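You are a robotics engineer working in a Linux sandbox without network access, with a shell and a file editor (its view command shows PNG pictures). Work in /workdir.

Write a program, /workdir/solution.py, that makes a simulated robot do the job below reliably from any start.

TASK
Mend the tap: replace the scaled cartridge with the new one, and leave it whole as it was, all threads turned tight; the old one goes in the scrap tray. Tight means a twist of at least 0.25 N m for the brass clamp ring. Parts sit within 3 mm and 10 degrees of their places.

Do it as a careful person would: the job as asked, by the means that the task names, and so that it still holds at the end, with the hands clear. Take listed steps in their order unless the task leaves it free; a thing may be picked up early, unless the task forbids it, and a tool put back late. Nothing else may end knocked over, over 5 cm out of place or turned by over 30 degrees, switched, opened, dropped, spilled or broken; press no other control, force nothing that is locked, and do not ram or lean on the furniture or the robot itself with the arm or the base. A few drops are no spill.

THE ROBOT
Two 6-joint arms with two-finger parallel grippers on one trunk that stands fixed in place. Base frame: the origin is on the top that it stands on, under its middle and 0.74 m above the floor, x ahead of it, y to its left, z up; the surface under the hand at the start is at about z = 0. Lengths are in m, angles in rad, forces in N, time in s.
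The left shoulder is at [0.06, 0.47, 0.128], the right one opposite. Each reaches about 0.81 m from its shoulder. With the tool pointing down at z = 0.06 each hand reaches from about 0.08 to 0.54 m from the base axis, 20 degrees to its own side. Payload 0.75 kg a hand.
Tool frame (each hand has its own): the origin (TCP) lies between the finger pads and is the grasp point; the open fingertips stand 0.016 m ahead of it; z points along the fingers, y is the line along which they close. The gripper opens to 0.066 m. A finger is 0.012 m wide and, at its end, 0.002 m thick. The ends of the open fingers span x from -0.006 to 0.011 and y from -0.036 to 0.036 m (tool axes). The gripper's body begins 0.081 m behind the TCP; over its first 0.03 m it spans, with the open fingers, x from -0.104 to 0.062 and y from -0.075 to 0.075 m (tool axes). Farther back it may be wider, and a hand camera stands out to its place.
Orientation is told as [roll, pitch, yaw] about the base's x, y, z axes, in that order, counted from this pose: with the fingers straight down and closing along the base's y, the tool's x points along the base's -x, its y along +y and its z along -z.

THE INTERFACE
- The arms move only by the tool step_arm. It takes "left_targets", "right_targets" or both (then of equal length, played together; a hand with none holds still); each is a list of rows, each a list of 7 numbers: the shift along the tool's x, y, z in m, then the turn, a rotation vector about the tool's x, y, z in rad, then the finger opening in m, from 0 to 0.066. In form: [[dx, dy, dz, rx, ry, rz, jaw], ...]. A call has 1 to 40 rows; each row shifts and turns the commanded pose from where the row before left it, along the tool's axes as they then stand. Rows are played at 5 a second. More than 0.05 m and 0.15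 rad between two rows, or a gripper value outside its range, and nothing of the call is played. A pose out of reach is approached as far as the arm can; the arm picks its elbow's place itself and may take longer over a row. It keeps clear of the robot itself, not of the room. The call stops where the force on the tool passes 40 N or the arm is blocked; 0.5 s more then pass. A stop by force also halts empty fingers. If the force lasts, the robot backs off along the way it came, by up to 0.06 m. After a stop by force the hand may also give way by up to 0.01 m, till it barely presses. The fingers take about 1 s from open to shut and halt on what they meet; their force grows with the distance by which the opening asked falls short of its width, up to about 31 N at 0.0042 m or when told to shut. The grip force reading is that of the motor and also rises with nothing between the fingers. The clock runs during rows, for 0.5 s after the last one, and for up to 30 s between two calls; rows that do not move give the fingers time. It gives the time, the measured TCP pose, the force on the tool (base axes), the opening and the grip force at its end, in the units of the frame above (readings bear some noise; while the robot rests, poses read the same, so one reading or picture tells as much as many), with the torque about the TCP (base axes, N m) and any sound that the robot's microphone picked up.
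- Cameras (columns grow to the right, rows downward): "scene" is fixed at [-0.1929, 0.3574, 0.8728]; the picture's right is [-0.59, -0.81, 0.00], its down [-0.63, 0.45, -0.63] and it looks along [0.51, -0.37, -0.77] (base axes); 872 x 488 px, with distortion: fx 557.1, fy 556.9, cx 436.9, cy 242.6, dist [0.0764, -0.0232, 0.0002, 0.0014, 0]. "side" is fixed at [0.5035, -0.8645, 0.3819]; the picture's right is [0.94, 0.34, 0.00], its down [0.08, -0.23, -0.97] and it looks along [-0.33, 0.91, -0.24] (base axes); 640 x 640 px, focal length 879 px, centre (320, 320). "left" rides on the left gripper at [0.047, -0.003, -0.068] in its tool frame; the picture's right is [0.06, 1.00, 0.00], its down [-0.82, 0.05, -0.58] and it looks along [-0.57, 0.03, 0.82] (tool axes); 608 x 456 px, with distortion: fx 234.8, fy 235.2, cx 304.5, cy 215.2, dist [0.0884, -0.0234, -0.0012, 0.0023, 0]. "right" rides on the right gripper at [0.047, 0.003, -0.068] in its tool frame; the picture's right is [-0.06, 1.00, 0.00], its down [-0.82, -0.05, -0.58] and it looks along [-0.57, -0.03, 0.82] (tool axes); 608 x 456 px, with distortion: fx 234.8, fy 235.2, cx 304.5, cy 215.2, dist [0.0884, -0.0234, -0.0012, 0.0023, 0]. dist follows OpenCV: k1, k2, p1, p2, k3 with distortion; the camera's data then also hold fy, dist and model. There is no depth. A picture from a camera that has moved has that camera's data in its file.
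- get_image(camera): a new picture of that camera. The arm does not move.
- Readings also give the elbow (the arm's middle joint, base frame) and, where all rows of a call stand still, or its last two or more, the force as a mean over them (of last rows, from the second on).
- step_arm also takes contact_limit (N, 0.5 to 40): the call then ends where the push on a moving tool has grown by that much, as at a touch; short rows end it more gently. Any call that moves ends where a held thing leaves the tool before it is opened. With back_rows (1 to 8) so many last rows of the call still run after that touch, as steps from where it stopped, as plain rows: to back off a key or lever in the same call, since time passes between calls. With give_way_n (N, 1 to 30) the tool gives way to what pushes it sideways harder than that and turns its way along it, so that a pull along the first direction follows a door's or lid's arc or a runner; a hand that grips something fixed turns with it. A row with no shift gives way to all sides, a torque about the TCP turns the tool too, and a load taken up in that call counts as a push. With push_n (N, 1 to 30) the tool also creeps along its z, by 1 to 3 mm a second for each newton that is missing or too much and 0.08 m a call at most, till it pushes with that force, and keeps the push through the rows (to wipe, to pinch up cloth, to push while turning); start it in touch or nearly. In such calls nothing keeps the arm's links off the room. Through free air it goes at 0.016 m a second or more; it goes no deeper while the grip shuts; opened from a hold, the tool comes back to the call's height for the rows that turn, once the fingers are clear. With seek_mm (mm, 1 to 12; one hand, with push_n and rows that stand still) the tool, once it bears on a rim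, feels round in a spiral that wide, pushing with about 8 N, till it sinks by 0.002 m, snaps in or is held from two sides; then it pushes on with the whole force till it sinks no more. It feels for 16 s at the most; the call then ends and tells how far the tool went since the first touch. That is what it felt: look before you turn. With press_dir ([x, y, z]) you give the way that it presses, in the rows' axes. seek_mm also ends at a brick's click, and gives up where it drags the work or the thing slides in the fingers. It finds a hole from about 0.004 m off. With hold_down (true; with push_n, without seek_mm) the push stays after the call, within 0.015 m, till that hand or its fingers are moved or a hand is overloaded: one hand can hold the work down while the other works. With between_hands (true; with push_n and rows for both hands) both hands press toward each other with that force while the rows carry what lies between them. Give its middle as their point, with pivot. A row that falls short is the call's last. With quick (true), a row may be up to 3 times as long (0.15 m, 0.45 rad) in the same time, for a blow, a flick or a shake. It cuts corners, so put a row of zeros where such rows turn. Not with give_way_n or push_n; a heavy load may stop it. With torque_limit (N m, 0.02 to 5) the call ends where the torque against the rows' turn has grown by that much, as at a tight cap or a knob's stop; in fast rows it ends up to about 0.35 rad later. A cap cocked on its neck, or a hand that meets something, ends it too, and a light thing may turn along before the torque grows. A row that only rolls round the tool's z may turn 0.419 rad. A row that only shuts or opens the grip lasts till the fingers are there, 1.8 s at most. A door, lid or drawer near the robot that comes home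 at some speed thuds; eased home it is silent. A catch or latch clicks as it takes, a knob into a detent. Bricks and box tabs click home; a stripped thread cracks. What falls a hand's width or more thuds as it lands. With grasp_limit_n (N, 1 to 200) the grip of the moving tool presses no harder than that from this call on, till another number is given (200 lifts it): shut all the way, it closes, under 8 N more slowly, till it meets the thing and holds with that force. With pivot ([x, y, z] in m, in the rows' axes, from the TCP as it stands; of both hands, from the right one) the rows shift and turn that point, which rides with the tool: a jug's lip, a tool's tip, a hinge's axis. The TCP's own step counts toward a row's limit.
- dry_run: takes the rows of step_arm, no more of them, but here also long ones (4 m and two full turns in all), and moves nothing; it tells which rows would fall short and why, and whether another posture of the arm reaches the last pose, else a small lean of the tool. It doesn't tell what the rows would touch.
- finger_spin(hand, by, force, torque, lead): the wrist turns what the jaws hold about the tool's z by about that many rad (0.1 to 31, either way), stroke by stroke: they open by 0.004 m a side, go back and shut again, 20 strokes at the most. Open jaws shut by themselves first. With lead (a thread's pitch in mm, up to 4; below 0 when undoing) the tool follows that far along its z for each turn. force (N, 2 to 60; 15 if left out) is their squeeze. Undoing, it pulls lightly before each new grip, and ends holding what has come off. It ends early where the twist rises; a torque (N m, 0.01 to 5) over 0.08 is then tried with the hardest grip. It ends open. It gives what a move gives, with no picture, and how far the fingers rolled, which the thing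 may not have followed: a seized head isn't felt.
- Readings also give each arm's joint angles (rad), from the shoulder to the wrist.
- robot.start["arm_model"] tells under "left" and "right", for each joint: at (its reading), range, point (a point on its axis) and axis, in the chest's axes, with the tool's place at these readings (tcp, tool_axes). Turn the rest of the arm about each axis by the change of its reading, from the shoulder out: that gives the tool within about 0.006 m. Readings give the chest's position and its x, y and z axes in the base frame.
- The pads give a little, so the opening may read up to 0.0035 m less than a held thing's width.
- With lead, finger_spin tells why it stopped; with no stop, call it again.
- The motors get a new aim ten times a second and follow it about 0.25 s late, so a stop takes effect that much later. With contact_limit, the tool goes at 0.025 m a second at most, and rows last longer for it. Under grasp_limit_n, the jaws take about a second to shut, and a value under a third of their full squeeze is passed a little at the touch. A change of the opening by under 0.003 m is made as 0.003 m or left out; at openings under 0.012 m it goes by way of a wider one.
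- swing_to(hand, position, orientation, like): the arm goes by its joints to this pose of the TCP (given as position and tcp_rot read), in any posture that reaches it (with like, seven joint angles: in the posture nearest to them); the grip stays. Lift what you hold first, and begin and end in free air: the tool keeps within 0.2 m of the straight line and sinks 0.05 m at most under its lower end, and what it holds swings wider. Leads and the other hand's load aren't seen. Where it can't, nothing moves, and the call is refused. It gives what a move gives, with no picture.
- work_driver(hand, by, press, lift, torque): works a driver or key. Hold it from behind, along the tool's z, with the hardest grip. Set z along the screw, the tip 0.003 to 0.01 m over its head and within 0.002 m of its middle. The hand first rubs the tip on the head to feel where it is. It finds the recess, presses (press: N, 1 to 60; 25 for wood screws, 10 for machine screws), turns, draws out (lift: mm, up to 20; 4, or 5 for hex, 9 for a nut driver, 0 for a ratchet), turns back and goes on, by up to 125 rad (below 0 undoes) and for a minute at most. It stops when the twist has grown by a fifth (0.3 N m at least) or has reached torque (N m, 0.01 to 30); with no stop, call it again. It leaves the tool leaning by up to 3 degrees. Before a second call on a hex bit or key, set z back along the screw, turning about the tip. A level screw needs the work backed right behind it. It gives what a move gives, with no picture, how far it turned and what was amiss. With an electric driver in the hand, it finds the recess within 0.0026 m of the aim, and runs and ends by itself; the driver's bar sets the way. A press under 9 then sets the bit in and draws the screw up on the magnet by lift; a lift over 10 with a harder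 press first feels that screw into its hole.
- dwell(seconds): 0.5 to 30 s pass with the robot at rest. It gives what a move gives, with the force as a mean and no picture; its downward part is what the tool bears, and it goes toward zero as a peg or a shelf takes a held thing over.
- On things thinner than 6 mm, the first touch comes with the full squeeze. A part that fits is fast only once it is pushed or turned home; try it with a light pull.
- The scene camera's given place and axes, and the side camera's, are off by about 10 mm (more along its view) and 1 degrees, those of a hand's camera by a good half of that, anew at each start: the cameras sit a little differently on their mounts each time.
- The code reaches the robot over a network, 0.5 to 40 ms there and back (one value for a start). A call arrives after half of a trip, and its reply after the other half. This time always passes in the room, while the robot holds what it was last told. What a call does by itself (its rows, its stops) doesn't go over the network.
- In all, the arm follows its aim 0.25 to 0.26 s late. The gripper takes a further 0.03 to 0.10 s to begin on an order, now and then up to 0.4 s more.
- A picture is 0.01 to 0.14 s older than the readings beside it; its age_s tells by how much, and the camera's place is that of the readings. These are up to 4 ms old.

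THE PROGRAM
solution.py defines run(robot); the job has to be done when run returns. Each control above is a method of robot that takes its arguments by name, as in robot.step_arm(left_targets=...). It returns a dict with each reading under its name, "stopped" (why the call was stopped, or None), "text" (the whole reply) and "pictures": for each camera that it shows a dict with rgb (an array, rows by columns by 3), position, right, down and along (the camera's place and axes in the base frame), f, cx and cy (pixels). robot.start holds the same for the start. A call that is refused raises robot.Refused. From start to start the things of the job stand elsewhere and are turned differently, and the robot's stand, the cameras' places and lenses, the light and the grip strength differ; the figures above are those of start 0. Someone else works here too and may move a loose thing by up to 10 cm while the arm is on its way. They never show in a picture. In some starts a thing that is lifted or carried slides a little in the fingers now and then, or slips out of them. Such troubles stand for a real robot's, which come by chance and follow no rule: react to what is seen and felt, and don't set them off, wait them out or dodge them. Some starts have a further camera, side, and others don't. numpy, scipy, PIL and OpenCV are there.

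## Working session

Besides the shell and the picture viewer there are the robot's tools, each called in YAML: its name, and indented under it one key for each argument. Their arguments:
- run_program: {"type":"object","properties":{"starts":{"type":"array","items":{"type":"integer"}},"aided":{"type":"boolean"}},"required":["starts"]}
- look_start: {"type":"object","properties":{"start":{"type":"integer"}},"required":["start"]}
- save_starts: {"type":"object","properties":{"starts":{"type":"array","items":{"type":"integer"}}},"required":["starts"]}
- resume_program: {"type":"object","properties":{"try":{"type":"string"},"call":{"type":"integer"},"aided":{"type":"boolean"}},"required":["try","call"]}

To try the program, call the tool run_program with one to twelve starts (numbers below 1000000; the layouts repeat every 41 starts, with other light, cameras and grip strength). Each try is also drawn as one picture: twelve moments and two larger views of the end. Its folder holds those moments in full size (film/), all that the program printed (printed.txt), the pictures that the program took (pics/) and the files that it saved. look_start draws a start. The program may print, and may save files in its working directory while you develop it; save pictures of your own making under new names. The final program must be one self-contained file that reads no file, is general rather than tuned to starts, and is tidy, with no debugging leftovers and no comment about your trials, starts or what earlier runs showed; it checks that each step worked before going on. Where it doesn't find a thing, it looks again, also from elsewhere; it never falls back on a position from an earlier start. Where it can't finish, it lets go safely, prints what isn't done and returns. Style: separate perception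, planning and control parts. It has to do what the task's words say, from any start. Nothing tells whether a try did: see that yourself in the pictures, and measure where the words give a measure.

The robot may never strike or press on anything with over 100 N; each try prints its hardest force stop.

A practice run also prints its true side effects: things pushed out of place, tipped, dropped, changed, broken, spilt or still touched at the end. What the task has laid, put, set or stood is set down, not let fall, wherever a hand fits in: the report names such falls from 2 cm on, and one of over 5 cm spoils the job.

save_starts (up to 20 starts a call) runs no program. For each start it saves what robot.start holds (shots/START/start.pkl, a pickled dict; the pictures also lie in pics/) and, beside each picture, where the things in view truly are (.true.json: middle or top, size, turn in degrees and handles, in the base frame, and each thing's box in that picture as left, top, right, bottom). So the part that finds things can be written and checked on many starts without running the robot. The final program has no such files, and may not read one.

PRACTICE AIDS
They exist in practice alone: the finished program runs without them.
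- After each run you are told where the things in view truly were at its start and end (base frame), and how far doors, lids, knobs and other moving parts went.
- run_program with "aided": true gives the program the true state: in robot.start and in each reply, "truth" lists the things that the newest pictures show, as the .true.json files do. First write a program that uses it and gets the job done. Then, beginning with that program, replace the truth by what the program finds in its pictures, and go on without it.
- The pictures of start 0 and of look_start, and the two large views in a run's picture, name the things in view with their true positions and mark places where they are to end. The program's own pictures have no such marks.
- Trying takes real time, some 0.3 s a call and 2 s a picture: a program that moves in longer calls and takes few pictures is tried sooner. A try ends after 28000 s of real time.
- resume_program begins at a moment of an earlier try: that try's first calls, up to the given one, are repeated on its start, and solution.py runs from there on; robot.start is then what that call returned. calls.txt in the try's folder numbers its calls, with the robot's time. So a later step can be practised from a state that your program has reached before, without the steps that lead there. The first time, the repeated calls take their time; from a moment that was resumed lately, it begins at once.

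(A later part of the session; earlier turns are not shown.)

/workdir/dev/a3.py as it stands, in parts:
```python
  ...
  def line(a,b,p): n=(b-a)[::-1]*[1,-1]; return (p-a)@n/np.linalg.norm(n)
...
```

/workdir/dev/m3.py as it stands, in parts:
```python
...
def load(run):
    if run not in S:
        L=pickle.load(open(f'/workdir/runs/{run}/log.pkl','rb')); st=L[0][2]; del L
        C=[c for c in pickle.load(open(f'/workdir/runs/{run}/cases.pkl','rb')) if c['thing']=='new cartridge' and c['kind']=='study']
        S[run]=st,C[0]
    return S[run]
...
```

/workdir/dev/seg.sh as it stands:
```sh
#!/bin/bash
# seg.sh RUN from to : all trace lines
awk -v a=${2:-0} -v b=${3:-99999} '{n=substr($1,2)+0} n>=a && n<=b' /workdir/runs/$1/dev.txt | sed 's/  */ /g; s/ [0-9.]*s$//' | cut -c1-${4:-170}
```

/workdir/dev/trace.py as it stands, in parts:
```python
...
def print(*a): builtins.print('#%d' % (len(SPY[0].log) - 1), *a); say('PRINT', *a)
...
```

run_program:
  starts: [221,224,227]
  aided: true

```text
start 221: the program ran to its end; ended at 890 s after 526 calls; force stops 3, the hardest at 40 N; side effects: none; picture: runs/037_start221/film.png
truly, at the start (base frame, m): spare basin tap middle [0.244, 0.068, 0.055], turned -107.0 degrees; new cartridge middle [0.133, 0.253, 0.034], turned -165.0 degrees; chrome dome middle [0.263, 0.063, 0.117], turned -107.0 degrees; chrome lever middle [0.225, 0.074, 0.15], turned -107.0 degrees; scrap top [0.211, -0.281, 0.004], turned -112.0 degrees; tap leaflet middle [0.51, 0.017, 0.133], turned -84.0 degrees; cartridge board middle [0.279, 0.288, 0.004], turned -96.0 degrees; scrap tray middle [0.211, -0.281, 0.018], turned -112.0 degrees; blue shorts middle [0.489, -0.349, 0.033], its own corners (two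 of the hem, then the upper outer ends) [[0.443, -0.339, 0.001], [0.452, -0.469, 0.001], [0.557, -0.467, 0.006], [0.582, -0.319, 0.002]], the middle of its top edge [0.509, -0.425, 0.001], 18% lying open
truly, at the end (base frame, m): spare basin tap middle [0.244, 0.069, 0.055], turned -107.0 degrees; new cartridge middle [0.262, 0.062, 0.118], turned -108.0 degrees; chrome dome middle [0.263, 0.063, 0.117], turned -107.0 degrees; chrome lever middle [0.225, 0.075, 0.15], turned -108.0 degrees; scaled cartridge middle [0.209, -0.279, 0.038], turned 179.0 degrees; scrap top [0.211, -0.281, 0.004], turned -112.0 degrees; cartridge board middle [0.279, 0.288, 0.004], turned -96.0 degrees; scrap tray middle [0.211, -0.281, 0.018], turned -112.0 degrees; blue shorts middle [0.489, -0.349, 0.033], its own corners (two of the hem, then the upper outer ends) [[0.443, -0.339, 0.001], [0.452, -0.469, 0.001], [0.557, -0.467, 0.006], [0.582, -0.319, 0.002]], the middle of its top edge [0.509, -0.425, 0.001], 18% lying open
#232 Trouble: the fingers missed the scaled cartridge.
#526 The tap is mended.

start 224: the program ran to its end; ended at 707 s after 435 calls; force stops 0; side effects: none; picture: runs/037_start224/film.png
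truly, at the start (base frame, m): spare basin tap middle [0.239, 0.031, 0.055], turned -67.0 degrees; new cartridge middle [0.214, 0.365, 0.042], turned 13.0 degrees; chrome dome middle [0.258, 0.038, 0.117], turned -67.0 degrees; chrome lever middle [0.222, 0.023, 0.15], turned -67.0 degrees; scrap top [0.219, -0.273, 0.004], turned -117.0 degrees; tap leaflet middle [0.5, 0.055, 0.133], turned -82.0 degrees; cartridge board middle [0.22, 0.309, 0.004], turned -63.0 degrees; scrap tray middle [0.219, -0.273, 0.018], turned -117.0 degrees; blue shorts middle [0.489, -0.349, 0.033], its own corners (two of the hem, then the upper outer ends) [[0.443, -0.339, 0.001], [0.452, -0.469, 0.001], [0.557, -0.467, 0.006], [0.582, -0.319, 0.002]], the middle of its top edge [0.509, -0.425, 0.001], 18% lying open
truly, at the end (base frame, m): spare basin tap middle [0.24, 0.032, 0.055], turned -66.0 degrees; new cartridge middle [0.259, 0.038, 0.118], turned -66.0 degrees; chrome dome middle [0.258, 0.04, 0.117], turned -66.0 degrees; chrome lever middle [0.222, 0.024, 0.15], turned -66.0 degrees; scaled cartridge middle [0.217, -0.276, 0.038], turned -87.0 degrees; scrap top [0.219, -0.273, 0.004], turned -117.0 degrees; cartridge board middle [0.22, 0.309, 0.004], turned -63.0 degrees; scrap tray middle [0.219, -0.273, 0.018], turned -117.0 degrees; blue shorts middle [0.489, -0.349, 0.033], its own corners (two of the hem, then the upper outer ends) [[0.443, -0.339, 0.001], [0.452, -0.469, 0.001], [0.557, -0.467, 0.006], [0.582, -0.319, 0.002]], the middle of its top edge [0.509, -0.425, 0.001], 18% lying open
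#435 The tap is mended.

start 227: the program ran to its end; ended at 737 s after 483 calls; force stops 0; side effects: none; picture: runs/037_start227/film.png
truly, at the start (base frame, m): spare basin tap middle [0.176, -0.01, 0.055], turned -85.0 degrees; new cartridge middle [0.257, 0.26, 0.042], turned 87.0 degrees; chrome dome middle [0.196, -0.008, 0.117], turned -85.0 degrees; chrome lever middle [0.157, -0.012, 0.15], turned -85.0 degrees; scrap top [0.307, -0.24, 0.004], turned -100.0 degrees; scrap tray middle [0.307, -0.24, 0.018], turned -100.0 degrees; cartridge board middle [0.285, 0.232, 0.004], turned -92.0 degrees; tap leaflet middle [0.523, 0.135, 0.133], turned -86.0 degrees; blue shorts middle [0.539, -0.349, 0.033], its own corners (two of the hem, then the upper outer ends) [[0.493, -0.339, 0.001], [0.502, -0.469, 0.001], [0.607, -0.467, 0.006], [0.632, -0.319, 0.002]], the middle of its top edge [0.559, -0.425, 0.001], 18% lying open
truly, at the end (base frame, m): spare basin tap middle [0.176, -0.011, 0.055], turned -86.0 degrees; new cartridge middle [0.196, -0.011, 0.118], turned -83.0 degrees; brass clamp ring middle [0.196, -0.01, 0.113], turned 103.0 degrees; chrome dome middle [0.196, -0.01, 0.117], turned -81.0 degrees; chrome lever middle [0.157, -0.013, 0.15], turned -86.0 degrees; scaled cartridge middle [0.308, -0.242, 0.038], turned -91.0 degrees; scrap top [0.307, -0.24, 0.004], turned -100.0 degrees; scrap tray middle [0.307, -0.24, 0.018], turned -100.0 degrees; cartridge board middle [0.285, 0.232, 0.004], turned -92.0 degrees; blue shorts middle [0.539, -0.349, 0.033], its own corners (two of the hem, then the upper outer ends) [[0.493, -0.339, 0.001], [0.502, -0.469, 0.001], [0.607, -0.467, 0.006], [0.632, -0.319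, 0.002]], the middle of its top edge [0.559, -0.425, 0.001], 18% lying open
truly, parts that move: iron heat dial turns from 0 (shut) to 270 (open) degrees: 0 at the start, 0 to 0 on the way, 0 at the end
#483 The tap is mended.
```

```bash
cd /workdir && grep -n "STOP\|PRINT" runs/037_start221/dev.txt | cut -c1-220; dev/seg.sh 037_start221 195 300 200
```

```text
86:#232  PRINT Trouble: the fingers missed the scaled cartridge.
108:#291    STOP step_arm stopped in row 2 (right hand): the force on the tool passed its limit at 40 N (the reading []
113:#296    STOP step_arm stopped in row 2 (right hand): the force on the tool passed its limit at 40 N (the reading []
115:#298    STOP step_arm stopped in row 2 (right hand): the force on the tool passed its limit at 40 N (the reading []
192:#438     STOP step_arm stopped in row 24 (left hand): the torque grew by the amount asked; the commanded pose is  []
248:#526  PRINT The tap is mended.
#197 press F=0 in tap [[-353.5 19.7 -98.8] mm, lean [-0. 0.], yaw -104.0] w 0.0494 Fz 9.7
#201 refit_in_place clamp ring 0.56 moved [-0.7 0.3 1.2] yaw 0.3 tilt 0.1 lean 0.1 yaw 150.3 | true@201 [0.384, 0.395, 0.012] d=[-1 5 1] yaw 1.0 tilt 0
#201 scrap scaled cartridge t=351
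#201 _study scrap tray t=351
#217 refit_in_place scrap tray 0.75 moved [-0.2 -2. -0.2] yaw -0.3 tilt 0.2 lean 0.3 yaw 68.1 | true@217 [0.211, -0.281, 0.018] d=[ 3 4 -1] yaw -112.0 tilt 0
#217 study scrap tray 0.75 moved [-0.2 -2. -0.2] yaw -0.3 tilt 0.2 lean 0.3 yaw 68.1 | true@217 [0.211, -0.281, 0.018] d=[ 3 4 -1] yaw -112.0 tilt 0
#217 plan scaled cartridge L 9.96 w 35 lean 59 roll -119; standing lean 59
#217 plan scaled cartridge R 0.70 w 35 lean 9 roll 10; standing lean 10
#221 refit_in_place tap 0.44 moved [-0.4 1.5 -0.4] yaw -1.0 tilt 0.4 lean 0.4 yaw -107.1 | true@221 [0.244, 0.069, 0.055] d=[ 4 4 -1] yaw -107.0 tilt 0
#226 refit_in_place tap 0.34 moved [ 1.1 0.9 -1.1] yaw 0.3 tilt 0.5 lean 0.2 yaw -106.8 | true@226 [0.244, 0.069, 0.055] d=[ 5 5 -2] yaw -107.0 tilt 0
#232 PRINT Trouble: the fingers missed the scaled cartridge.
#235 scrap scaled cartridge t=406
#235 _study tap t=406
#251 refit_in_place tap 0.60 moved [-0.9 -2.3 1.9] yaw 0.7 tilt 0.6 lean 0.6 yaw -106.1 | true@251 [0.244, 0.069, 0.055] d=[4 3 0] yaw -107.0 tilt 0
#251 study tap 0.60 moved [-0.9 -2.3 1.9] yaw 0.7 tilt 0.6 lean 0.6 yaw -106.1 | true@251 [0.244, 0.069, 0.055] d=[4 3 0] yaw -107.0 tilt 0
#251 _search scaled cartridge 0.14 . t=438
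#263 rummage_on_table scaled cartridge 0.39 moved [140.9 21.7 -61.1] yaw 87.7 tilt 151.8 lean 151.9 yaw -18.7 | true@263 [0.262, 0.061, 0.118] d=[152 26 -92] yaw -107.0 tilt 0
#263 rummage_on_tap scaled cartridge 0.57 moved [-1.3 -1.9 3.7] yaw 1.5 tilt 1.3 lean 1.4 yaw -105.4 | true@263 [0.262, 0.061, 0.118] d=[4 3 1] yaw -107.0 tilt 0
#263 locate scaled cartridge 0.57 moved [-1.3 -1.9 3.7] yaw 1.5 tilt 1.3 lean 1.4 yaw -105.4 | true@263 [0.262, 0.061, 0.118] d=[4 3 1] yaw -107.0 tilt 0
#263 _study scaled cartridge t=463
#275 rummage_on_table scaled cartridge 0.00 moved [-266.7 -66. -85.6] yaw 105.4 tilt 1.4 lean 0.0 yaw 0.0 | true@275 [0.262, 0.061, 0.118] d=[-260 -61 -84] yaw -107.0 tilt 0
#275 rummage_on_tap scaled cartridge 0.58 moved [ 0.2 -0.3 -2.2] yaw -1.0 tilt 1.8 lean 0.3 yaw -106.4 | true@275 [0.262, 0.061, 0.118] d=[ 4 3 -1] yaw -107.0 tilt 0
#275 locate scaled cartridge 0.58 moved [ 0.2 -0.3 -2.2] yaw -1.0 tilt 1.8 lean 0.3 yaw -106.4 | true@275 [0.262, 0.061, 0.118] d=[ 4 3 -1] yaw -107.0 tilt 0
#275 study scaled cartridge 0.54 moved [ 0.5 -0. -1.7] yaw -0.9 tilt 1.4 lean 0.0 yaw -106.2 | true@275 [0.262, 0.061, 0.118] d=[5 4 0] yaw -107.0 tilt 0
#275 plan scaled cartridge L 9.53 w 35 lean 60 roll -119; standing lean 59
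#275 plan scaled cartridge R 0.88 w 35 lean 9 roll -21; standing lean 10
#281 refit_in_place tap 0.52 moved [-0.1 1.1 -0.5] yaw -0.9 tilt 0.6 lean 0.1 yaw -107.0 | true@281 [0.244, 0.069, 0.055] d=[ 4 4 -1] yaw -107.0 tilt 0
#286 refit_in_place tap 0.39 moved [ 0. -0.4 -0.8] yaw -0.3 tilt 0.1 lean 0.1 yaw -107.3 | true@286 [0.244, 0.069, 0.055] d=[ 4 4 -1] yaw -107.0 tilt 0
#287 pinch scaled cartridge 0.0334 force 32.5
#288 press F=0 in tap [[-0. 0.2 0.2] mm, lean [ 0. -0.], yaw -0.1] w 0.0334 Fz 1.0
#289 press F=4 in tap [[-0.1 0.1 0.2] mm, lean [ 0. -0.], yaw -0.1] w 0.0334 Fz -7.1
#290 press F=8 in tap [[-0. 0. 0.] mm, lean [-0. 0.1], yaw -0.1] w 0.0334 Fz 0.3
#291 STOP step_arm stopped in row 2 (right hand): the force on the tool passed its limit at 40 N (the reading []
#292 press F=12 in tap [[0.3 0.1 1.6] mm, lean [-0.1 0.4], yaw -0.2] w 0.0334 Fz 7.8
#293 press F=12 in tap [[ 0.1 -0.1 1.5] mm, lean [-0.1 0.5], yaw -0.2] w 0.0334 Fz -22.3
#294 press F=16 in tap [[-0.4 -0.6 5.2] mm, lean [0. 0.6], yaw -0.1] w 0.0334 Fz -26.7
#295 press F=16 in tap [[-1.4 -0.5 12.9] mm, lean [0.4 0.6], yaw -0.2] w 0.0334 Fz -13.6
#296 STOP step_arm stopped in row 2 (right hand): the force on the tool passed its limit at 40 N (the reading []
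#297 press F=16 in tap [[-1.1 -0.1 19.8] mm, lean [0.4 0.6], yaw -0.2] w 0.0334 Fz 8.0
#298 STOP step_arm stopped in row 2 (right hand): the force on the tool passed its limit at 40 N (the reading []
#299 press F=16 in tap [[-1.3 -0.4 24.4] mm, lean [0.4 0.7], yaw -0.1] w 0.0334 Fz 4.8
#300 press F=16 in tap [[-5.7 -1.5 33.2] mm, lean [1.5 0.8], yaw -0.0] w 0.0334 Fz -9.1
```

```bash
cd /workdir && cat dev/raw.py; python dev/raw.py 037_start221 right 218 236 | cut -c1-220; python dev/raw.py 037_start221 right 284 302 | cut -c1-220; ls runs/037_start221/*.jpg | sed -n 1,200p | grep -E "/(22|23|28)[0-9]_"
```

```text
"""raw.py RUN side a b [text]"""
import pickle,sys
L=pickle.load(open(f'/workdir/runs/{sys.argv[1]}/log.pkl','rb')); s=sys.argv[2]
for i in range(int(sys.argv[3]),int(sys.argv[4])+1):
    n,a,r=L[i]
    if isinstance(r,str): print(i,n,r[:200]); continue
    if s+'_position' in r:
        print(i,n,len(a.get(s+'_targets',[])),r[s+'_position'],'F',r[s+'_ft_force'],'M',r[s+'_moment'],'w',r[s+'_width'],[(t['name'][-9:],t['centre'],t.get('tilt')) for t in r.get('truth') or [] if any(k in t['name'] for k in sys.argv[5:])])
        if r.get('stopped'): print('    ',r['stopped'][:700])
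218 step_arm 2 [0.2099, -0.2899, 0.1704] F [2.0, 0.6, -9.2] M [0.32, -0.3, 0.11] w 0.053 []
219 step_arm 32 [0.2633, 0.0563, 0.1642] F [-9.4, -28.8, -9.7] M [0.38, -0.22, 0.06] w 0.053 []
220 step_arm 2 [0.2631, 0.0571, 0.1692] F [-6.9, -14.7, -9.4] M [0.39, -0.22, 0.05] w 0.053 []
222 step_arm 4 [0.2669, 0.065, 0.1236] F [1.8, 5.4, 6.0] M [-0.44, 0.24, -0.05] w 0.053 []
223 step_arm 2 [0.2667, 0.0636, 0.1241] F [-8.1, -22.3, -6.8] M [0.38, -0.03, 0.03] w 0.053 []
224 step_arm 2 [0.2684, 0.0664, 0.1251] F [-3.5, -7.8, 1.5] M [-0.41, 0.24, -0.04] w 0.053 []
225 step_arm 2 [0.2678, 0.065, 0.1244] F [2.2, 7.7, 3.2] M [0.3, -0.04, 0.05] w 0.053 []
227 step_arm 2 [0.2689, 0.0645, 0.119] F [6.9, 24.0, 5.0] M [-0.41, 0.13, -0.04] w 0.053 []
228 step_arm 2 [0.2684, 0.0648, 0.1189] F [9.3, 24.5, 4.9] M [-0.44, 0.03, -0.06] w 0.053 []
229 step_arm 2 [0.2677, 0.0637, 0.1171] F [1.7, 4.4, -4.4] M [0.41, -0.15, 0.04] w 0.053 []
230 step_arm 2 [0.2687, 0.0657, 0.1255] F [-3.4, -10.3, -7.8] M [0.38, -0.04, 0.07] w 0.053 []
231 step_arm 2 [0.2684, 0.064, 0.1196] F [10.4, 30.0, 4.2] M [-0.46, 0.1, -0.04] w 0.053 []
232 step_arm 2 [0.2684, 0.0639, 0.1195] F [10.1, 28.7, 2.8] M [-0.42, 0.16, -0.07] w 0.0428 []
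233 step_arm 2 [0.2685, 0.0638, 0.1196] F [2.0, 1.8, -0.3] M [0.51, 0.24, 0.14] w 0.0428 []
234 step_arm 2 [0.2681, 0.0624, 0.1195] F [1.0, 3.1, -0.3] M [0.45, -0.03, 0.11] w 0.0528 []
235 step_arm 4 [0.2623, 0.0537, 0.1604] F [-0.8, -3.8, -9.3] M [0.43, -0.02, 0.1] w 0.0528 []
236 step_arm 8 [0.2608, 0.0532, 0.3299] F [-1.4, -4.2, -0.1] M [0.36, -0.1, 0.07] w 0.0528 []
284 step_arm 2 [0.2666, 0.0622, 0.125] F [-3.7, -10.6, -7.1] M [0.35, -0.05, -0.01] w 0.0528 []
285 step_arm 2 [0.2669, 0.063, 0.1223] F [8.2, 22.6, 6.3] M [-0.43, 0.08, -0.01] w 0.0528 []
287 step_arm 2 [0.2671, 0.0627, 0.1218] F [10.2, 27.7, 7.9] M [-0.56, 0.25, 0.02] w 0.0334 []
288 step_arm 2 [0.2672, 0.0627, 0.1219] F [0.5, 3.6, 1.0] M [-0.16, -0.24, -0.07] w 0.0334 []
289 step_arm 2 [0.2672, 0.0628, 0.1219] F [-7.3, -18.7, -7.1] M [0.48, -0.36, -0.01] w 0.0334 []
290 step_arm 2 [0.2671, 0.0627, 0.1217] F [6.6, 20.5, 0.3] M [-0.66, -0.07, -0.03] w 0.0334 []
291 step_arm 2 [0.2673, 0.0624, 0.1232] F [-6.3, -13.6, 0.0] M [0.15, -0.3, -0.04] w 0.0334 []
     stopped in row 2 (right hand): the force on the tool passed its limit at 40 N (the readings are from after the stop); the commanded pose is now the measured one
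292 swing_to 0 [0.2674, 0.0623, 0.1232] F [-1.3, -1.7, 7.8] M [-0.01, 0.07, -0.01] w 0.0334 []
293 step_arm 2 [0.2672, 0.0626, 0.1231] F [-8.2, -23.3, -22.3] M [0.4, -0.39, -0.04] w 0.0334 []
294 step_arm 2 [0.267, 0.0631, 0.1267] F [-6.1, -19.0, -26.7] M [0.23, -0.49, -0.03] w 0.0334 []
295 step_arm 2 [0.2674, 0.0638, 0.1344] F [1.7, 1.6, -13.6] M [-0.37, -0.18, 0.01] w 0.0334 []
296 step_arm 2 [0.2676, 0.0635, 0.1413] F [2.3, 8.8, 5.9] M [-0.41, -0.08, -0.1] w 0.0334 []
     stopped in row 2 (right hand): the force on the tool passed its limit at 40 N (the readings are from after the stop); the commanded pose is now the measured one
297 swing_to 0 [0.2677, 0.0635, 0.1413] F [-0.7, -2.3, 8.0] M [0.06, 0.03, 0.02] w 0.0334 []
298 step_arm 2 [0.2674, 0.0647, 0.1467] F [5.5, 14.1, 7.6] M [-0.44, 0.08, -0.01] w 0.0334 []
     stopped in row 2 (right hand): the force on the tool passed its limit at 40 N (the readings are from after the stop); the commanded pose is now the measured one
299 swing_to 0 [0.2676, 0.0638, 0.1459] F [-3.9, -10.0, 4.8] M [0.37, -0.05, -0.02] w 0.0334 []
300 step_arm 2 [0.2677, 0.0676, 0.1545] F [-0.9, -4.2, -9.1] M [0.33, -0.22, -0.01] w 0.0334 []
301 step_arm 3 [0.2675, 0.0652, 0.1668] F [-11.1, -26.9, -11.4] M [0.4, -0.06, 0.06] w 0.0334 []
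302 step_arm 30 [0.2548, -0.2725, 0.1177] F [7.4, 10.0, -1.6] M [0.37, -0.14, 0.02] w 0.0334 []
runs/037_start221/221_refit_in_place_tap.jpg
runs/037_start221/226_refit_in_place_tap.jpg
runs/037_start221/281_refit_in_place_tap.jpg
runs/037_start221/286_refit_in_place_tap.jpg
```

```bash
cd /workdir && ls runs/036_start221/film && python - <<'E'
import cv2,glob,numpy as np
fs=sorted(glob.glob('runs/036_start221/film/*.png')+glob.glob('runs/036_start221/film/*.jpg'))
ims=[]
for f in fs:
    im=cv2.imread(f); print(f,im.shape)
    if im.shape[1]<800: continue
    c=cv2.resize(im[170:310,410:550],None,fx=2.2,fy=2.2,interpolation=cv2.INTER_CUBIC)
    for k in range(0,308,44):
        cv2.line(c,(k,0),(k,307),(0,255,255),1); cv2.line(c,(0,k),(307,k),(0,255,255),1)
    cv2.putText(c,f.split('/')[-1][:14],(4,16),0,0.5,(0,0,255),2); ims.append(c)
ims=ims[:12]
cv2.imwrite('pics/t221.png',np.vstack([np.hstack(ims[i:i+4]) for i in range(0,12,4)]))
E
grep -n "tap_hold\|table_hold" src/2_shapes.py; sed -n 1,313p src/2_shapes.py
```

```text
00_0s.png
01_30s.png
02_56s.png
03_104s.png
04_133s.png
05_177s.png
06_225s.png
07_285s.png
08_356s.png
09_492s.png
10_607s.png
11_748s.png
runs/036_start221/film/00_0s.png (400, 640, 3)
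runs/036_start221/film/01_30s.png (400, 640, 3)
runs/036_start221/film/02_56s.png (400, 640, 3)
runs/036_start221/film/03_104s.png (400, 640, 3)
runs/036_start221/film/04_133s.png (400, 640, 3)
runs/036_start221/film/05_177s.png (400, 640, 3)
runs/036_start221/film/06_225s.png (400, 640, 3)
runs/036_start221/film/07_285s.png (400, 640, 3)
runs/036_start221/film/08_356s.png (400, 640, 3)
runs/036_start221/film/09_492s.png (400, 640, 3)
runs/036_start221/film/10_607s.png (400, 640, 3)
runs/036_start221/film/11_748s.png (400, 640, 3)
153:        self.table_hold, self.tap_hold = np.multiply(holds, MM)


# ---------------------------------------------------------------------------------------------
# Shapes: each thing is a few convex solids whose edges can be looked for in a picture
# ---------------------------------------------------------------------------------------------

# How a solid's colour differs from its surroundings, in red, green and blue.
ANY = np.zeros(3)
DARK = -np.ones(3) / np.sqrt(3)
BLUE = np.array([-1.0, 0.0, 1.0]) / np.sqrt(2)
BRASS = np.array([1.0, 1.0, -2.0]) / np.sqrt(6)
RED = np.array([2.0, -1.0, -1.0]) / np.sqrt(6)

# How far a thing may be from where it is believed to be.
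CLOSE, NEARBY, FAR, ANYWHERE = 0.02, 0.14, 0.3, 2.0


class Outline(namedtuple('Outline', 'points normals tints depths')):
    """Points on edges, each with the way out of its solid and that solid's tint and depth."""

    def only(self, chosen):
        return Outline(*(field[chosen] for field in self))


class Solid:
    """A convex solid. One that is not traced only hides what lies behind it; a window shows that instead."""

    def __init__(self, vertices, tint=ANY, creases=False, traced=True, window=False):
        self.vertices, self.tint = np.array(vertices, float), tint
        self.creases, self.traced, self.window = creases, traced, window
        hull = ConvexHull(self.vertices)
        self.triangles = self.vertices[hull.simplices]
        self.planes = np.unique(hull.equations.round(7), axis=0)
        face, corner = np.nonzero(hull.neighbors > np.arange(len(hull.neighbors))[:, None])
        faces = hull.equations[np.c_[face, hull.neighbors[face, corner]]]
        ends = self.triangles[face[:, None], (corner[:, None] + [1, 2]) % 3]
        bend = dot(faces[:, 0, :3], faces[:, 1, :3])
        real = bend < 1 - 1e-7
        self.faces, self.ends, self.sharp = faces[real], ends[real], creases & (bend[real] < 0.92)
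        self.depth = np.sort(np.ptp(self.vertices, axis=0))[1] / 2

    def outline(self, eye):
        """Evenly spread points on the silhouette and the creases, as seen from the eye."""
        facing = self.faces[..., :3] @ eye + self.faces[..., 3] > 0
        rim = facing[:, 0] != facing[:, 1]
        edges = np.flatnonzero(rim | (facing[:, 0] & self.sharp))
        rays = unit(self.ends[edges] - eye)
        run = np.r_[0, np.cumsum(norm(rays[:, 0] - rays[:, 1]))]
        count = int(np.clip(run[-1] / 0.02, 10, 130))
        place = np.interp((np.arange(count) + 0.5) / count * run[-1], run, np.arange(len(run)))
        edge = edges[place.astype(int)]
        start, step = self.ends[edge, 0], self.ends[edge, 1] - self.ends[edge, 0]
        points = start + step * (place % 1)[:, None]
        normals = unit(np.cross(step, points - eye))
        normals *= np.sign(np.sum(normals * (points - self.vertices.mean(0)), 1))[:, None]
        return Outline(points, normals, np.outer(rim[edge], self.tint), np.full(count, self.depth))

    def hides(self, points, eye):
        near = points + 1.5 * MM * unit(eye - points)
        here = near @ self.planes[:, :3].T + self.planes[:, 3] - 0.3 * MM
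        there = self.planes[:, :3] @ eye + self.planes[:, 3] - 0.3 * MM
        crossing = here / np.where(here == there, 1e-9, here - there)
        enter = np.where(here > 0, np.where(there > 0, 2, crossing), 0).max(1)
        leave = np.where((here <= 0) & (there > 0), crossing, 1).min(1)
        return enter < leave


def outline_of(shape, eye):
    """The edge points of a list of solids that the eye can see."""
    pieces = {index: solid.outline(eye) for index, solid in enumerate(shape) if solid.traced}
    owners = np.repeat(list(pieces), [len(piece.points) for piece in pieces.values()])
    outline = Outline(*map(np.concatenate, zip(*pieces.values())))
    behind = np.array([solid.hides(outline.points, eye) & (owners != index) for index, solid in enumerate(shape)])
    return outline.only(~behind.any(0) | behind[[solid.window for solid in shape]].any(0))


def turned(profile, centre=(0, 0), **style):
    """A solid of revolution; the profile lists radius and height in mm."""
    angles = np.arange(40) * np.pi / 20
    return Solid([(MM * (centre[0] + r * np.cos(a)), MM * (centre[1] + r * np.sin(a)), MM * z)
                  for r, z in profile for a in angles], **style)


def disc(radius, height, **style):
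    return turned([(radius, height - 0.1), (radius, height)], **style)


def block(xs, ys, zs, **style):
    """A box; the bounds are in mm."""
    return Solid(MM * np.array(list(product(xs, ys, zs))), **style)


def placed(shape, pose, traced=True):
    return [Solid(transform(pose, solid.vertices), solid.tint, solid.creases, solid.traced and traced)
            for solid in shape]


def skin_of(shape, spacing=6 * MM):
    """Points all over the surface of a list of solids."""
    points = []
    for triangle in np.vstack([solid.triangles for solid in shape]):
        count = int(norm(triangle - triangle[[1, 2, 0]]).max() / spacing) + 1
        a, b = np.triu_indices(count + 1)
        points.append(np.c_[a, b - a, count - b] / count @ triangle)
    points = np.vstack(points)
    spread = np.unique(np.round(points / spacing), axis=0, return_index=True)[1]
    return np.vstack([points[spread], *(solid.vertices for solid in shape)])


class Thing:
    """A thing that lies flat on the table, and where it is believed to be.

    Its first solid is its main body. Its doubt is how far off it may be; 0 once seen from close by.
    """
    leeway = (10, 10, 1), (0.3, 0.3, 15)          # how far it may be from a rough guess, in mm and degrees

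    def __init__(self, name, shape, tint, bulk=None, most_turn=180):
        self.name, self.shape, self.tint, self.bulk, self.most_turn = name, shape, tint, bulk or shape, most_turn
        self.skin = skin_of(self.bulk)
        self.middle = (shape[0].vertices.min(0) + shape[0].vertices.max(0)) / 2
        self.radius, self.heart = shape[0].vertices[:, 1].max(), (self.skin.min(0) + self.skin.max(0)) / 2
        self.pose, self.doubt = None, ANYWHERE

    @property
    def centre(self):
        return transform(self.pose, self.middle)

    def attitudes(self):
        """The ways in which it may be turned, in rough steps."""
        yaw = 0 if self.pose is None else yaw_of(self.pose)
        return [turn((yaw + step * DEG) * Z) for step in range(-self.most_turn, self.most_turn + 1, 30)]

    def resting(self, attitude):
        """The pose at which it lies on the table in this attitude, with its main body over the origin."""
        lowest = transform(attitude, self.skin)[:, 2].min()
        return frame(-np.r_[transform(attitude, self.middle)[:2], lowest]) @ attitude


class Part(Thing):
    """A part of the tap, with a round body; its frame lies in the middle of its underside.

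    Given in mm are its seat's height, how far above that it starts to slide on and is well on,
    and the heights at which the fingers pinch it on the table and on the tap. The forces, in N,
    are what it should take to slide it on and to pull it off. The tilts, in degrees, are those
    in which it can be laid down; the first is best. Its sites are other places to pinch it.
    """
    leeway = (8, 8, 5), (10, 10, 12)

    def __init__(self, name, shape, tint, seat, slide, holds, forces, tilts, sites):
        super().__init__(name, shape, tint)
        self.seat, self.sites, self.is_long = frame(seat * MM * Z), sites, norm(self.heart[:2]) > self.radius
        self.entry, self.well_on = np.multiply(slide, MM)
        self.table_hold, self.tap_hold = np.multiply(holds, MM)
        self.drag, self.pull = forces
        self.rests = [self.resting(turn(np.multiply(tilt, DEG))) for tilt in tilts]

    def attitudes(self):
        if self.is_long:
            return [turn(yaw * DEG * Z) @ frame(axes=rest[:3, :3]) for rest in self.rests for yaw in range(0, 360, 9)]
        return [turn(rotation(heading * DEG * Z) @ X * tilt * DEG)
                for tilt, step in zip(range(0, 181, 30), (360, 60, 36, 30, 36, 60, 360))
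                for heading in range(0, 360, step)]

    def fall(self):
        """Takes the part to have landed somewhere round the place below it."""
        self.pose, self.doubt = upright(self.centre * [1, 1, 0], yaw_of(self.pose)) @ self.rests[0], NEARBY


Site = namedtuple('Site', 'pose width')           # a place to pinch; the fingers close along its y axis


def flats(centre, axis, widths):
    """The sites across a four-sided bar that runs along the y or z axis, given in mm."""
    return [Site(frame(np.multiply(centre, MM)) @ turn(quarter * np.pi / 2 * axis) @ turn(np.pi / 2 * Z),
                 widths[quarter % 2] * MM) for quarter in range(4)]


def end_faces(solid):
    """The sites from end to end of a round solid, close to its wall."""
    radius, _, height = solid.vertices.max(0)
    near_wall = frame((radius - 10 * MM, 0, height / 2))
    return [Site(turn(azimuth * DEG * Z) @ near_wall @ turn(side * np.pi / 2 * X), height)
            for azimuth in range(0, 360, 30) for side in (-1, 1)]


# The tap's frame lies on the table under its axis; the slot is at +x and the spout at -y.
PLATE = block((-80, 80), (-75, 75), (4, 12), tint=DARK)
TAP_BODY = [turned([(30.5, 12), (30.5, 98)], traced=False), block((-20, 20), (-118, 0), (38, 73), traced=False)]
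NECK = [turned([(22.5, 98), (22.5, 110)], creases=True), disc(18, 110.1)]

DOTS = [disc(2.5, 24.5, centre=(-6, 0), tint=RED), disc(2.5, 24.5, centre=(6, 0), tint=BLUE)]
DOT_SPACING = 12 * MM
LEVER = [turned([(21, 0), (21, 20), (18.3, 23.1)], creases=True), *DOTS,
         block((-4.75, 4.75), (-4.75, 4.75), (0, 0.1), tint=DARK),
         Solid(MM * np.array([(side * x, y, z) for x, z in ((8.5, 15), (10.5, 17), (10.5, 22.5), (8.5, 24.5))
                              for side in (-1, 1) for y in (-100, -19)]))]
DOME = [turned([(28.8, 0)] + [(16.8 + 12 * np.cos(a), 28 + 10 * np.sin(a)) for a in np.arange(0, 91, 15) * DEG]),
        disc(28.8, 29), disc(14.4, 38.1), disc(26, 0)]
RING = [turned([(25.1, 0), (24.8, 24)], creases=True), disc(12.1, 24.1), disc(22.4, 0, window=True)]
BOARD = [block((-60, 60), (-60, 60), (0, 8), tint=BRASS)]
TRAY = [block((-75, 75), (-60, 60), (0, 35), tint=RED)]
TRAY_FLOOR = 4 * MM
TRAY_SHELL = [block((-75, 75), (-60, 60), (0, 4)),
              *(block((side * 71, side * 75), (-60, 60), (0, 35)) for side in (-1, 1)),
              *(block((-75, 75), (side * 56, side * 60), (0, 35)) for side in (-1, 1))]


def cartridge(tint):
    """Body, collar, square stem and the lug that goes into the tap's slot."""
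    return [turned([(17.5, 0), (17.5, 37.8)], tint=tint, creases=True),
            turned([(11.5, 37.8), (11.5, 49)], creases=True),
            block((-4.25, 4.25), (-4.25, 4.25), (49, 67.8), tint=BRASS, creases=True),
            block((17, 20.5), (-4, 4), (19, 36), tint=tint, creases=True)]


DOTS_ON_TAP = 162.5 * MM * Z
WHOLE_TAP = [PLATE, *TAP_BODY, turned([(30, 98), (30, 136)], traced=False),
             turned([(22, 136), (22, 162)], traced=False),
             block((-15, 15), (-102, 0), (151, 162), traced=False), *placed(DOTS, frame(138 * MM * Z))]

# One finger's silhouette in the tool frame, counted from its gripping face: a point far up the
# back, the two corners of the tip, and a point far up the face.
FINGER = MM * np.array([[15.6, 17.3, -19.6], [8.9, 0.2, 16.1], [-1.0, -0.2, 14.9], [-25.1, 6.6, -49.8]])
OPEN = 66 * MM
PINCH = MM * np.array([2, 0, 8])                  # where the pads hold best
TIPS = MM * np.array([2, 0, 16])


@cache
def hand_skin(opening):
    """Points on the fingers, the gripper's body, the camera and the wrist, in the tool frame."""
    fingers = [Solid(MM * np.array([(x, side * (opening / MM / 2 + y), z)
                                    for xs, ys, z in (((-4, 10), (0, 3), 16), ((-15, 17), (0, 18), -20),
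                                                      ((-30, 28), (0, 32), -55), ((-30, 28), (0, 32), -81))
                                    for x in xs for y in ys])) for side in (-1, 1)]
    body = Solid(MM * np.array([(x, side * y, z) for x, y in ((-104, 30), (-40, 75), (40, 75), (62, 30))
                                for side in (-1, 1) for z in (-81, -140)]))
    camera, wrist = block((35, 62), (-22, 22), (-81, -62)), block((-40, 40), (-40, 40), (-240, -140))
    return np.vstack([skin_of(fingers, 7 * MM), skin_of([body, camera, wrist], 14 * MM)])


class Bench:
    """The things of the job and what is known of them."""

    def __init__(self):
        self.tap = Thing('tap', [PLATE, *TAP_BODY, *NECK], DARK, most_turn=30)
        self.tray = Thing('scrap tray', TRAY, RED, bulk=TRAY_SHELL)
        self.board = Thing('board', BOARD, BRASS)
        standing, lying, inverted = (0, 0, 0), (90, 0, 0), (180, 0, 0)
        handle = [site for y in (-35, -50, -70, -90) for site in flats((0, y, 19.5), Y, (21, 9))]
        stem = flats((0, 0, 59), Z, (8.5, 8.5))
        self.lever = Part('lever', LEVER, ANY, seat=138, slide=(14, 7), holds=(12, 12), forces=(8, 24),
                          tilts=[(10.5, 0, 0), (0, 90, 0), (0, -90, 0), inverted], sites=handle + end_faces(LEVER[0]))
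        self.dome = Part('dome', DOME, ANY, seat=98, slide=(27, 7), holds=(16, 16), forces=(8, 24),
                         tilts=[standing, lying, inverted], sites=end_faces(DOME[0]))
        self.ring = Part('clamp ring', RING, BRASS, seat=101, slide=(12, 7), holds=(13, 13), forces=(8, 12),
                         tilts=[standing, lying, inverted], sites=end_faces(RING[0]))
        self.old, self.new = (Part(name, cartridge(tint), tint, seat=84, slide=(26, 18), holds=(22, 37),
                                   forces=(12, 28), tilts=[standing, lying], sites=stem)
                              for name, tint in (('scaled cartridge', ANY), ('new cartridge', BLUE)))
        self.parts = [self.new, self.old, self.ring, self.dome, self.lever]
        self.things = [self.tap, self.tray, self.board, *self.parts]
        self.riders = []                          # the parts that sit squarely on the tap
        self.clear = np.zeros(GRID.shape[:2], bool)   # the cells of the table that hold nothing unknown
        self.shoulders = []
        self.snags = []                           # the tool's poses at which a grip went wrong

    def seat(self, part):
        return self.tap.pose @ part.seat

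    def height_of(self, part):
        """How far the part is above its seat."""
        return (part.pose - self.seat(part))[2, 3]

    def is_on_tap(self, part):
        """Whether the part stands squarely on the tap's axis, slid on at least a little."""
        offset = inverse(self.seat(part)) @ part.pose
        return (norm(offset[:2, 3]) < 6 * MM and -6 * MM < offset[2, 3] < part.entry - 2 * MM
                and lean_of(offset) < 8 * DEG)

    def is_in_tray(self, part):
        return np.all(np.abs(transform(inverse(self.tray.pose), part.centre)) < TRAY[0].vertices.max(0))

    def put_on_tap(self, part):
        """Counts the part among the riders; once it is well on, it can only sit squarely."""
        if self.height_of(part) < part.well_on:
            yaw = yaw_of(inverse(self.tap.pose) @ part.pose)
            part.pose = self.seat(part) @ upright(max(self.height_of(part), 0) * Z, yaw)
        self.riders.append(part)

    def put_whole_tap(self, pose):
        self.tap.pose, self.tap.doubt = pose, 0
        self.riders = [self.old, self.ring, self.dome, self.lever]
        for part in self.riders:
            part.pose, part.doubt = self.seat(part), 0

    def move(self, thing, pose):
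        for part in self.riders if thing is self.tap else []:
            part.pose = pose @ inverse(thing.pose) @ part.pose
        thing.pose = pose

    def floor(self):
        """For each cell, the height at which a part would lie there."""
        heights = np.zeros(GRID.shape[:2])
        for thing, solid in ((self.board, BOARD[0]), (self.tray, TRAY_SHELL[0]), (self.tap, PLATE)):
            if thing.pose is not None:
                heights[footprint(transform(thing.pose, solid.vertices))] = solid.vertices[:, 2].max()
        return heights

    def tap_shape(self):
        """The tap with the parts on it."""
        return self.tap.shape + [solid for part in self.riders
                                 for solid in placed(part.shape, inverse(self.tap.pose) @ part.pose)]Traceback (most recent call last):
  File "<stdin>", line 12, in <module>
    return _nx.concatenate(arrs, 1, dtype=dtype, casting=casting)
           ~~~~~~~~~~~~~~~^^^^^^^^^^^^^^^^^^^^^^^^^^^^^^^^^^^^^^^
ValueError: need at least one array to concatenate
```

```bash
cd /workdir && python - <<'E'
import cv2,glob,numpy as np
fs=sorted(glob.glob('runs/036_start221/film/*.png'))
ims=[]
for f in fs:
    im=cv2.imread(f)
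    c=cv2.resize(im[150:250,300:400],None,fx=3.2,fy=3.2,interpolation=cv2.INTER_CUBIC)
    for p in ((64,228),(270,228),(80,100)): cv2.drawMarker(c,p,(0,255,255),cv2.MARKER_CROSS,14,1)
    cv2.putText(c,f.split('/')[-1][:-4],(4,16),0,0.5,(0,0,255),2); ims.append(c)
cv2.imwrite('pics/t221.png',np.vstack([np.hstack(ims[i:i+4]) for i in range(0,12,4)]))
E
```

```text
(no output)
```

View /workdir/pics/t221.png

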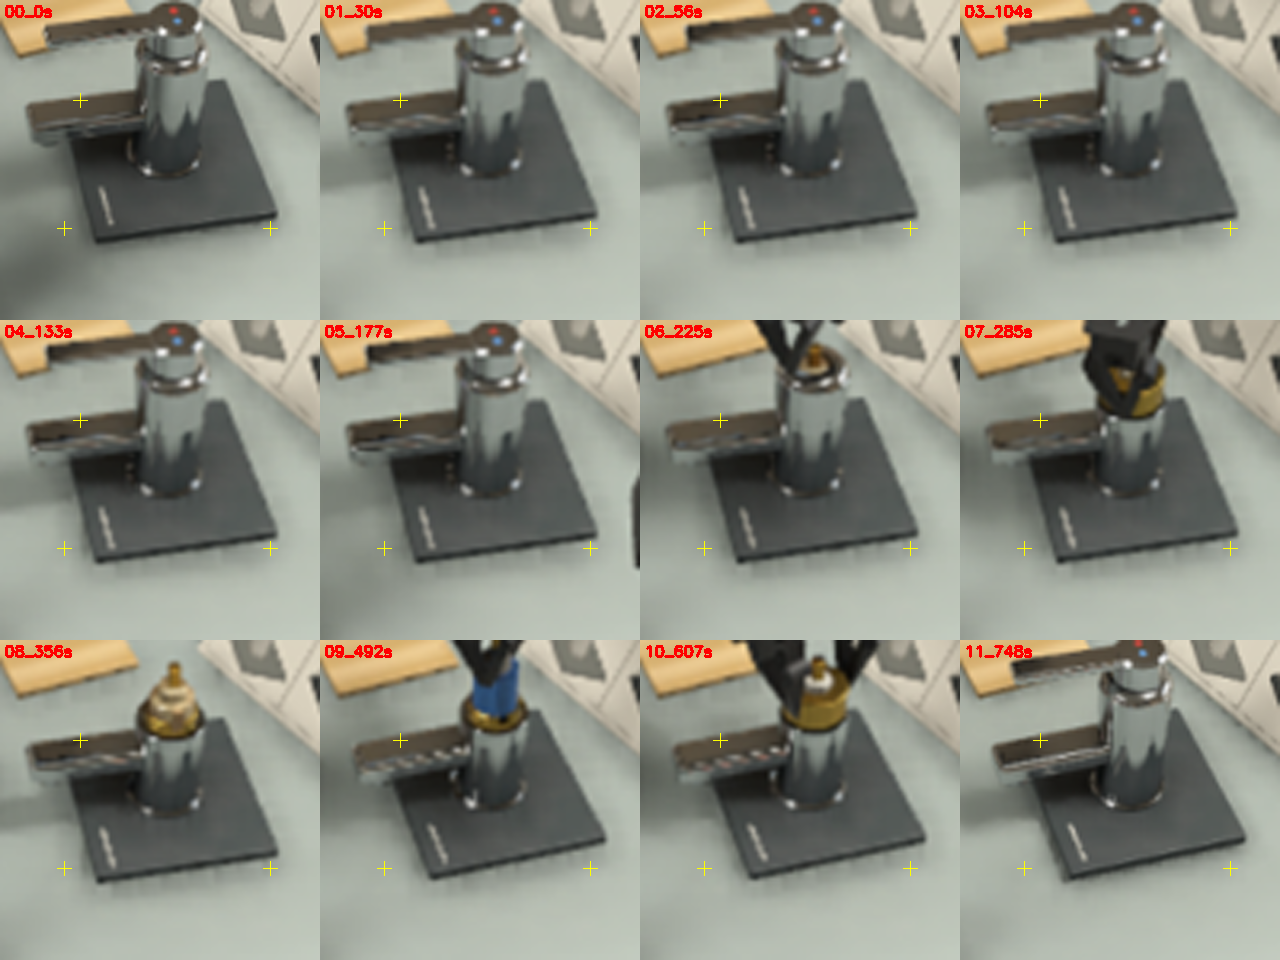

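```bash
cd /workdir && for r in runs/03[0-7]_start*; do [ -f $r/dev.txt ] || continue; awk -v r=$(basename $r) '/scrap scaled/{on=1} on&&/refit_in_place tap/{match($0,/d=\[[^]]*\]/); d=substr($0,RSTART,RLENGTH)} on&&/pinch scaled/{w=$5; p=1} on&&p&&/press F=/{match($0,/F=[-0-9]*/); f=substr($0,RSTART+2,RLENGTH-2)+0; if(f>m)m=f} on&&/missed the scaled/{miss++} on&&p&&/set_down|refit_held|refit_in_place scrap/{print r, "w",w,"maxF",m+0,d,"miss",miss+0; exit}' $r/dev.txt; done
```

```text
030_start126 w 0.0337 maxF 8 d=[ 7  0 -1] miss 0
030_start128 w 0.0336 maxF 20 d=[4 3 0] miss 0
030_start135 w 0.0336 maxF 16 d=[ 4  4 -1] miss 0
030_start138 w 0.0336 maxF 20 d=[-1  0  0] miss 0
030_start141 w 0.0334 maxF 16 d=[-4  1  0] miss 0
030_start144 w 0.0336 maxF 8 d=[ 1 -5 -1] miss 0
030_start146 w 0.0336 maxF 24 d=[10  2  0] miss 0
030_start149 w 0.0335 maxF 20 d=[-1  2 -1] miss 0
030_start152 w 0.0337 maxF 8 d=[-2  0  0] miss 0
030_start153 w 0.0335 maxF 12 d=[-6  1  0] miss 0
030_start154 w 0.0336 maxF 12 d=[1 2 0] miss 0
030_start161 w 0.0336 maxF 12 d=[-2  0  0] miss 0
031_start171 w 0.0336 maxF 8 d=[-6  3  0] miss 0
031_start182 w 0.0337 maxF 16 d=[-4  1  0] miss 0
031_start185 w 0.0336 maxF 16 d=[ 0 -6  0] miss 0
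033_start200 w 0.0336 maxF 20  miss 0
033_start201 w 0.0336 maxF 20  miss 0
033_start202 w 0.0336 maxF 12  miss 0
033_start203 w 0.0335 maxF 12  miss 0
033_start204 w 0.0336 maxF 12  miss 0
033_start205 w 0.0332 maxF 8  miss 0
033_start206 w 0.0334 maxF 16  miss 0
033_start207 w 0.0335 maxF 4  miss 0
033_start208 w 0.0337 maxF 8  miss 0
033_start209 w 0.0336 maxF 16  miss 0
033_start210 w 0.0335 maxF 16  miss 0
033_start211 w 0.0336 maxF 12  miss 0
034_start207 w 0.0335 maxF 4  miss 0
035_start207 w 0.0335 maxF 8 d=[ 1 -2  0] miss 0
035_start208 w 0.0337 maxF 16 d=[ 6  0 -1] miss 0
035_start212 w 0.0337 maxF 20 d=[-6  3  0] miss 0
035_start213 w 0.0337 maxF 8 d=[ 0 -1  0] miss 0
035_start214 w 0.0336 maxF 16 d=[2 3 0] miss 0
035_start215 w 0.0335 maxF 8 d=[ 3  2 -1] miss 0
037_start221 w 0.0334 maxF 16 d=[ 4  4 -1] miss 1
037_start224 w 0.0333 maxF 12 d=[ 0 -2 -1] miss 0
037_start227 w 0.0334 maxF 20 d=[ 3 -1  0] miss 0
```

```bash
cd /workdir && grep -n -B1 swing_to runs/036_start227/calls.txt | cut -d: -f2- | cut -d- -f2- | tr '\n' ';'; echo; ls runs/036_start227/pics/*.png | sed 's/.*\///; s/.png//' | tr '\n' ' '; cat dev/sheet.py
```

```text
1 0.9 s swing_to;2 1.7 s swing_to;-;261 448.6 s step_arm;262 449.4 s swing_to;-;285 490.4 s step_arm;286 491.1 s swing_to;-;443 777.7 s step_arm;444 778.5 s swing_to;-;515 858.8 s step_arm;516 859.6 s swing_to;-;573 1007.9 s step_arm;574 1008.6 s swing_to;
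000_left 000_right 000_scene 000_side 007_left 011_left 014_left 017_left 021_left 025_left 029_right 033_right 036_right 039_right 042_right 045_right 052_left 055_left 057_left 060_left 062_left 065_left 067_left 070_left 077_right 079_right 082_right 084_right 086_right 089_right 091_right 093_right 097_right 103_right 115_right 122_right 127_right 129_right 151_right 158_right 163_right 169_right 206_right 216_right 221_right 224_right 226_right 228_right 230_right 235_right 238_right 259_right 268_right 275_left 277_left 279_left 283_left 285_left 288_left 295_left 309_right 313_right 316_right 318_right 321_right 329_right 332_right 335_right 338_right 340_right 347_left 349_left 352_left 355_left 357_left 362_left 364_left 366_left 368_left 370_left 374_left 380_left 386_left 414_left 415_left 421_right 424_right 431_right 449_right 452_right 455_right 513_right 519_right 526_right 551_right 554_right 559_right 571_right 573_right 575_right 578_right 581_right 585_right 588_right 590_right 592_right 595_right 599_right 601_right 604_right 607_right 609_right 612_right 616_right 632_right 636_right 638_right 641_right 644_right 649_right 651_right 653_right 656_right 658_right 663_right 665_right 667_right 669_right 672_right 677_right 680_right 687_right 703_right 704_right import sys, glob, cv2, numpy as np
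fs=[f for p in sys.argv[2:] for f in sorted(glob.glob(p))]; W=int(sys.argv[1]); rows=[[]]; w=0
for f in fs:
    im=cv2.imread(f); cv2.putText(im,f.split('/')[-2][4:]+' '+f.split('/')[-1][:-4],(3,14),0,0.45,(0,255,255),1,cv2.LINE_AA)
    if w+im.shape[1]>W and rows[-1]: rows.append([]); w=0
    rows[-1].append(im); w+=im.shape[1]
H=[np.hstack(r) for r in rows]; W=max(h.shape[1] for h in H)
cv2.imwrite('/workdir/pics/sheet.jpg',np.vstack([np.pad(h,((0,0),(0,W-h.shape[1]),(0,0))) for h in H]),[1,90])
```

```bash
cd /workdir && cat runs/036_start227/pics/259_right.json | head -30; awk '$1>=225 && $1<=300' runs/036_start227/calls.txt | awk '{printf "%s:%s:%s ", $1,$2,$4}'; echo; python - <<'E'
import json,glob
for f in sorted(glob.glob('runs/036_start227/pics/*.json')):
    n=int(f.split('/')[-1][:3])
    if 230<n<345:
        d=json.load(open(f)); print(f.split('/')[-1], [round(x,3) for x in d.get('position',[])], d.get('time'))
E
```

```text
{"position": [0.3025, -0.2451, 0.1878], "right": [-0.6599, 0.7505, 0.0365], "down": [0.6419, 0.5378, 0.5466], "along": [0.3906, 0.3842, -0.8365], "f": 234.8, "cx": 304.5, "cy": 215.2, "fy": 235.2, "dist": [0.0884, -0.0234, -0.0012, 0.0023, 0], "model": "radial", "age_s": 0.102}225:385.7:get_image 226:387.5:step_arm 227:388.4:step_arm 228:389.3:step_arm 229:390.3:step_arm 230:391.4:step_arm 231:392.4:step_arm 232:393.5:step_arm 233:394.8:step_arm 234:394.9:get_image 235:397.7:step_arm 236:400.0:step_arm 237:401.0:step_arm 238:407.9:step_arm 239:411.3:step_arm 240:411.3:get_image 241:414.5:step_arm 242:414.5:get_image 243:417.7:step_arm 244:417.7:get_image 245:420.9:step_arm 246:421.8:step_arm 247:421.9:get_image 248:425.0:step_arm 249:425.1:get_image 250:438.0:step_arm 251:439.1:step_arm 252:439.2:get_image 253:440.7:step_arm 254:441.6:step_arm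 255:442.5:step_arm 256:443.5:step_arm 257:444.4:step_arm 258:444.4:get_image 259:445.5:step_arm 260:446.8:step_arm 261:448.6:step_arm 262:449.4:swing_to 263:450.3:step_arm 264:451.9:step_arm 265:453.2:step_arm 266:455.8:step_arm 267:460.5:step_arm 268:461.4:step_arm 269:468.6:step_arm 270:470.8:step_arm 271:470.8:get_image 272:471.7:step_arm 273:474.9:step_arm 274:475.8:step_arm 275:475.8:get_image 276:476.8:step_arm 277:479.9:step_arm 278:480.0:get_image 279:483.1:step_arm 280:483.2:get_image 281:486.3:step_arm 282:487.3:step_arm 283:487.3:get_image 284:489.6:step_arm 285:490.4:step_arm 286:491.1:swing_to 287:499.7:step_arm 288:502.2:step_arm 289:504.1:step_arm 290:504.1:get_image 291:507.3:step_arm 292:508.2:step_arm 293:508.3:get_image 294:511.4:step_arm 295:512.4:step_arm 296:512.4:get_image 297:515.7:step_arm 298:516.6:step_arm 299:516.6:get_image 300:519.8:step_arm 
235_right.json [0.172, -0.048, 0.248] None
238_right.json [0.17, -0.047, 0.202] None
259_right.json [0.302, -0.245, 0.188] None
268_right.json [0.274, -0.275, 0.162] None
275_left.json [0.29, 0.24, 0.179] None
277_left.json [0.287, 0.281, 0.184] None
279_left.json [0.244, 0.291, 0.184] None
283_left.json [0.222, 0.256, 0.181] None
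285_left.json [0.247, 0.221, 0.181] None
288_left.json [0.225, 0.228, 0.161] None
295_left.json [0.224, 0.228, 0.117] None
309_right.json [0.166, 0.022, 0.285] None
313_right.json [0.143, -0.016, 0.291] None
316_right.json [0.168, -0.052, 0.296] None
318_right.json [0.211, -0.038, 0.291] None
321_right.json [0.211, 0.003, 0.29] None
329_right.json [0.177, 0.021, 0.296] None
332_right.json [0.145, -0.005, 0.296] None
335_right.json [0.158, -0.047, 0.293] None
338_right.json [0.199, -0.048, 0.292] None
340_right.json [0.216, -0.007, 0.291] None
```

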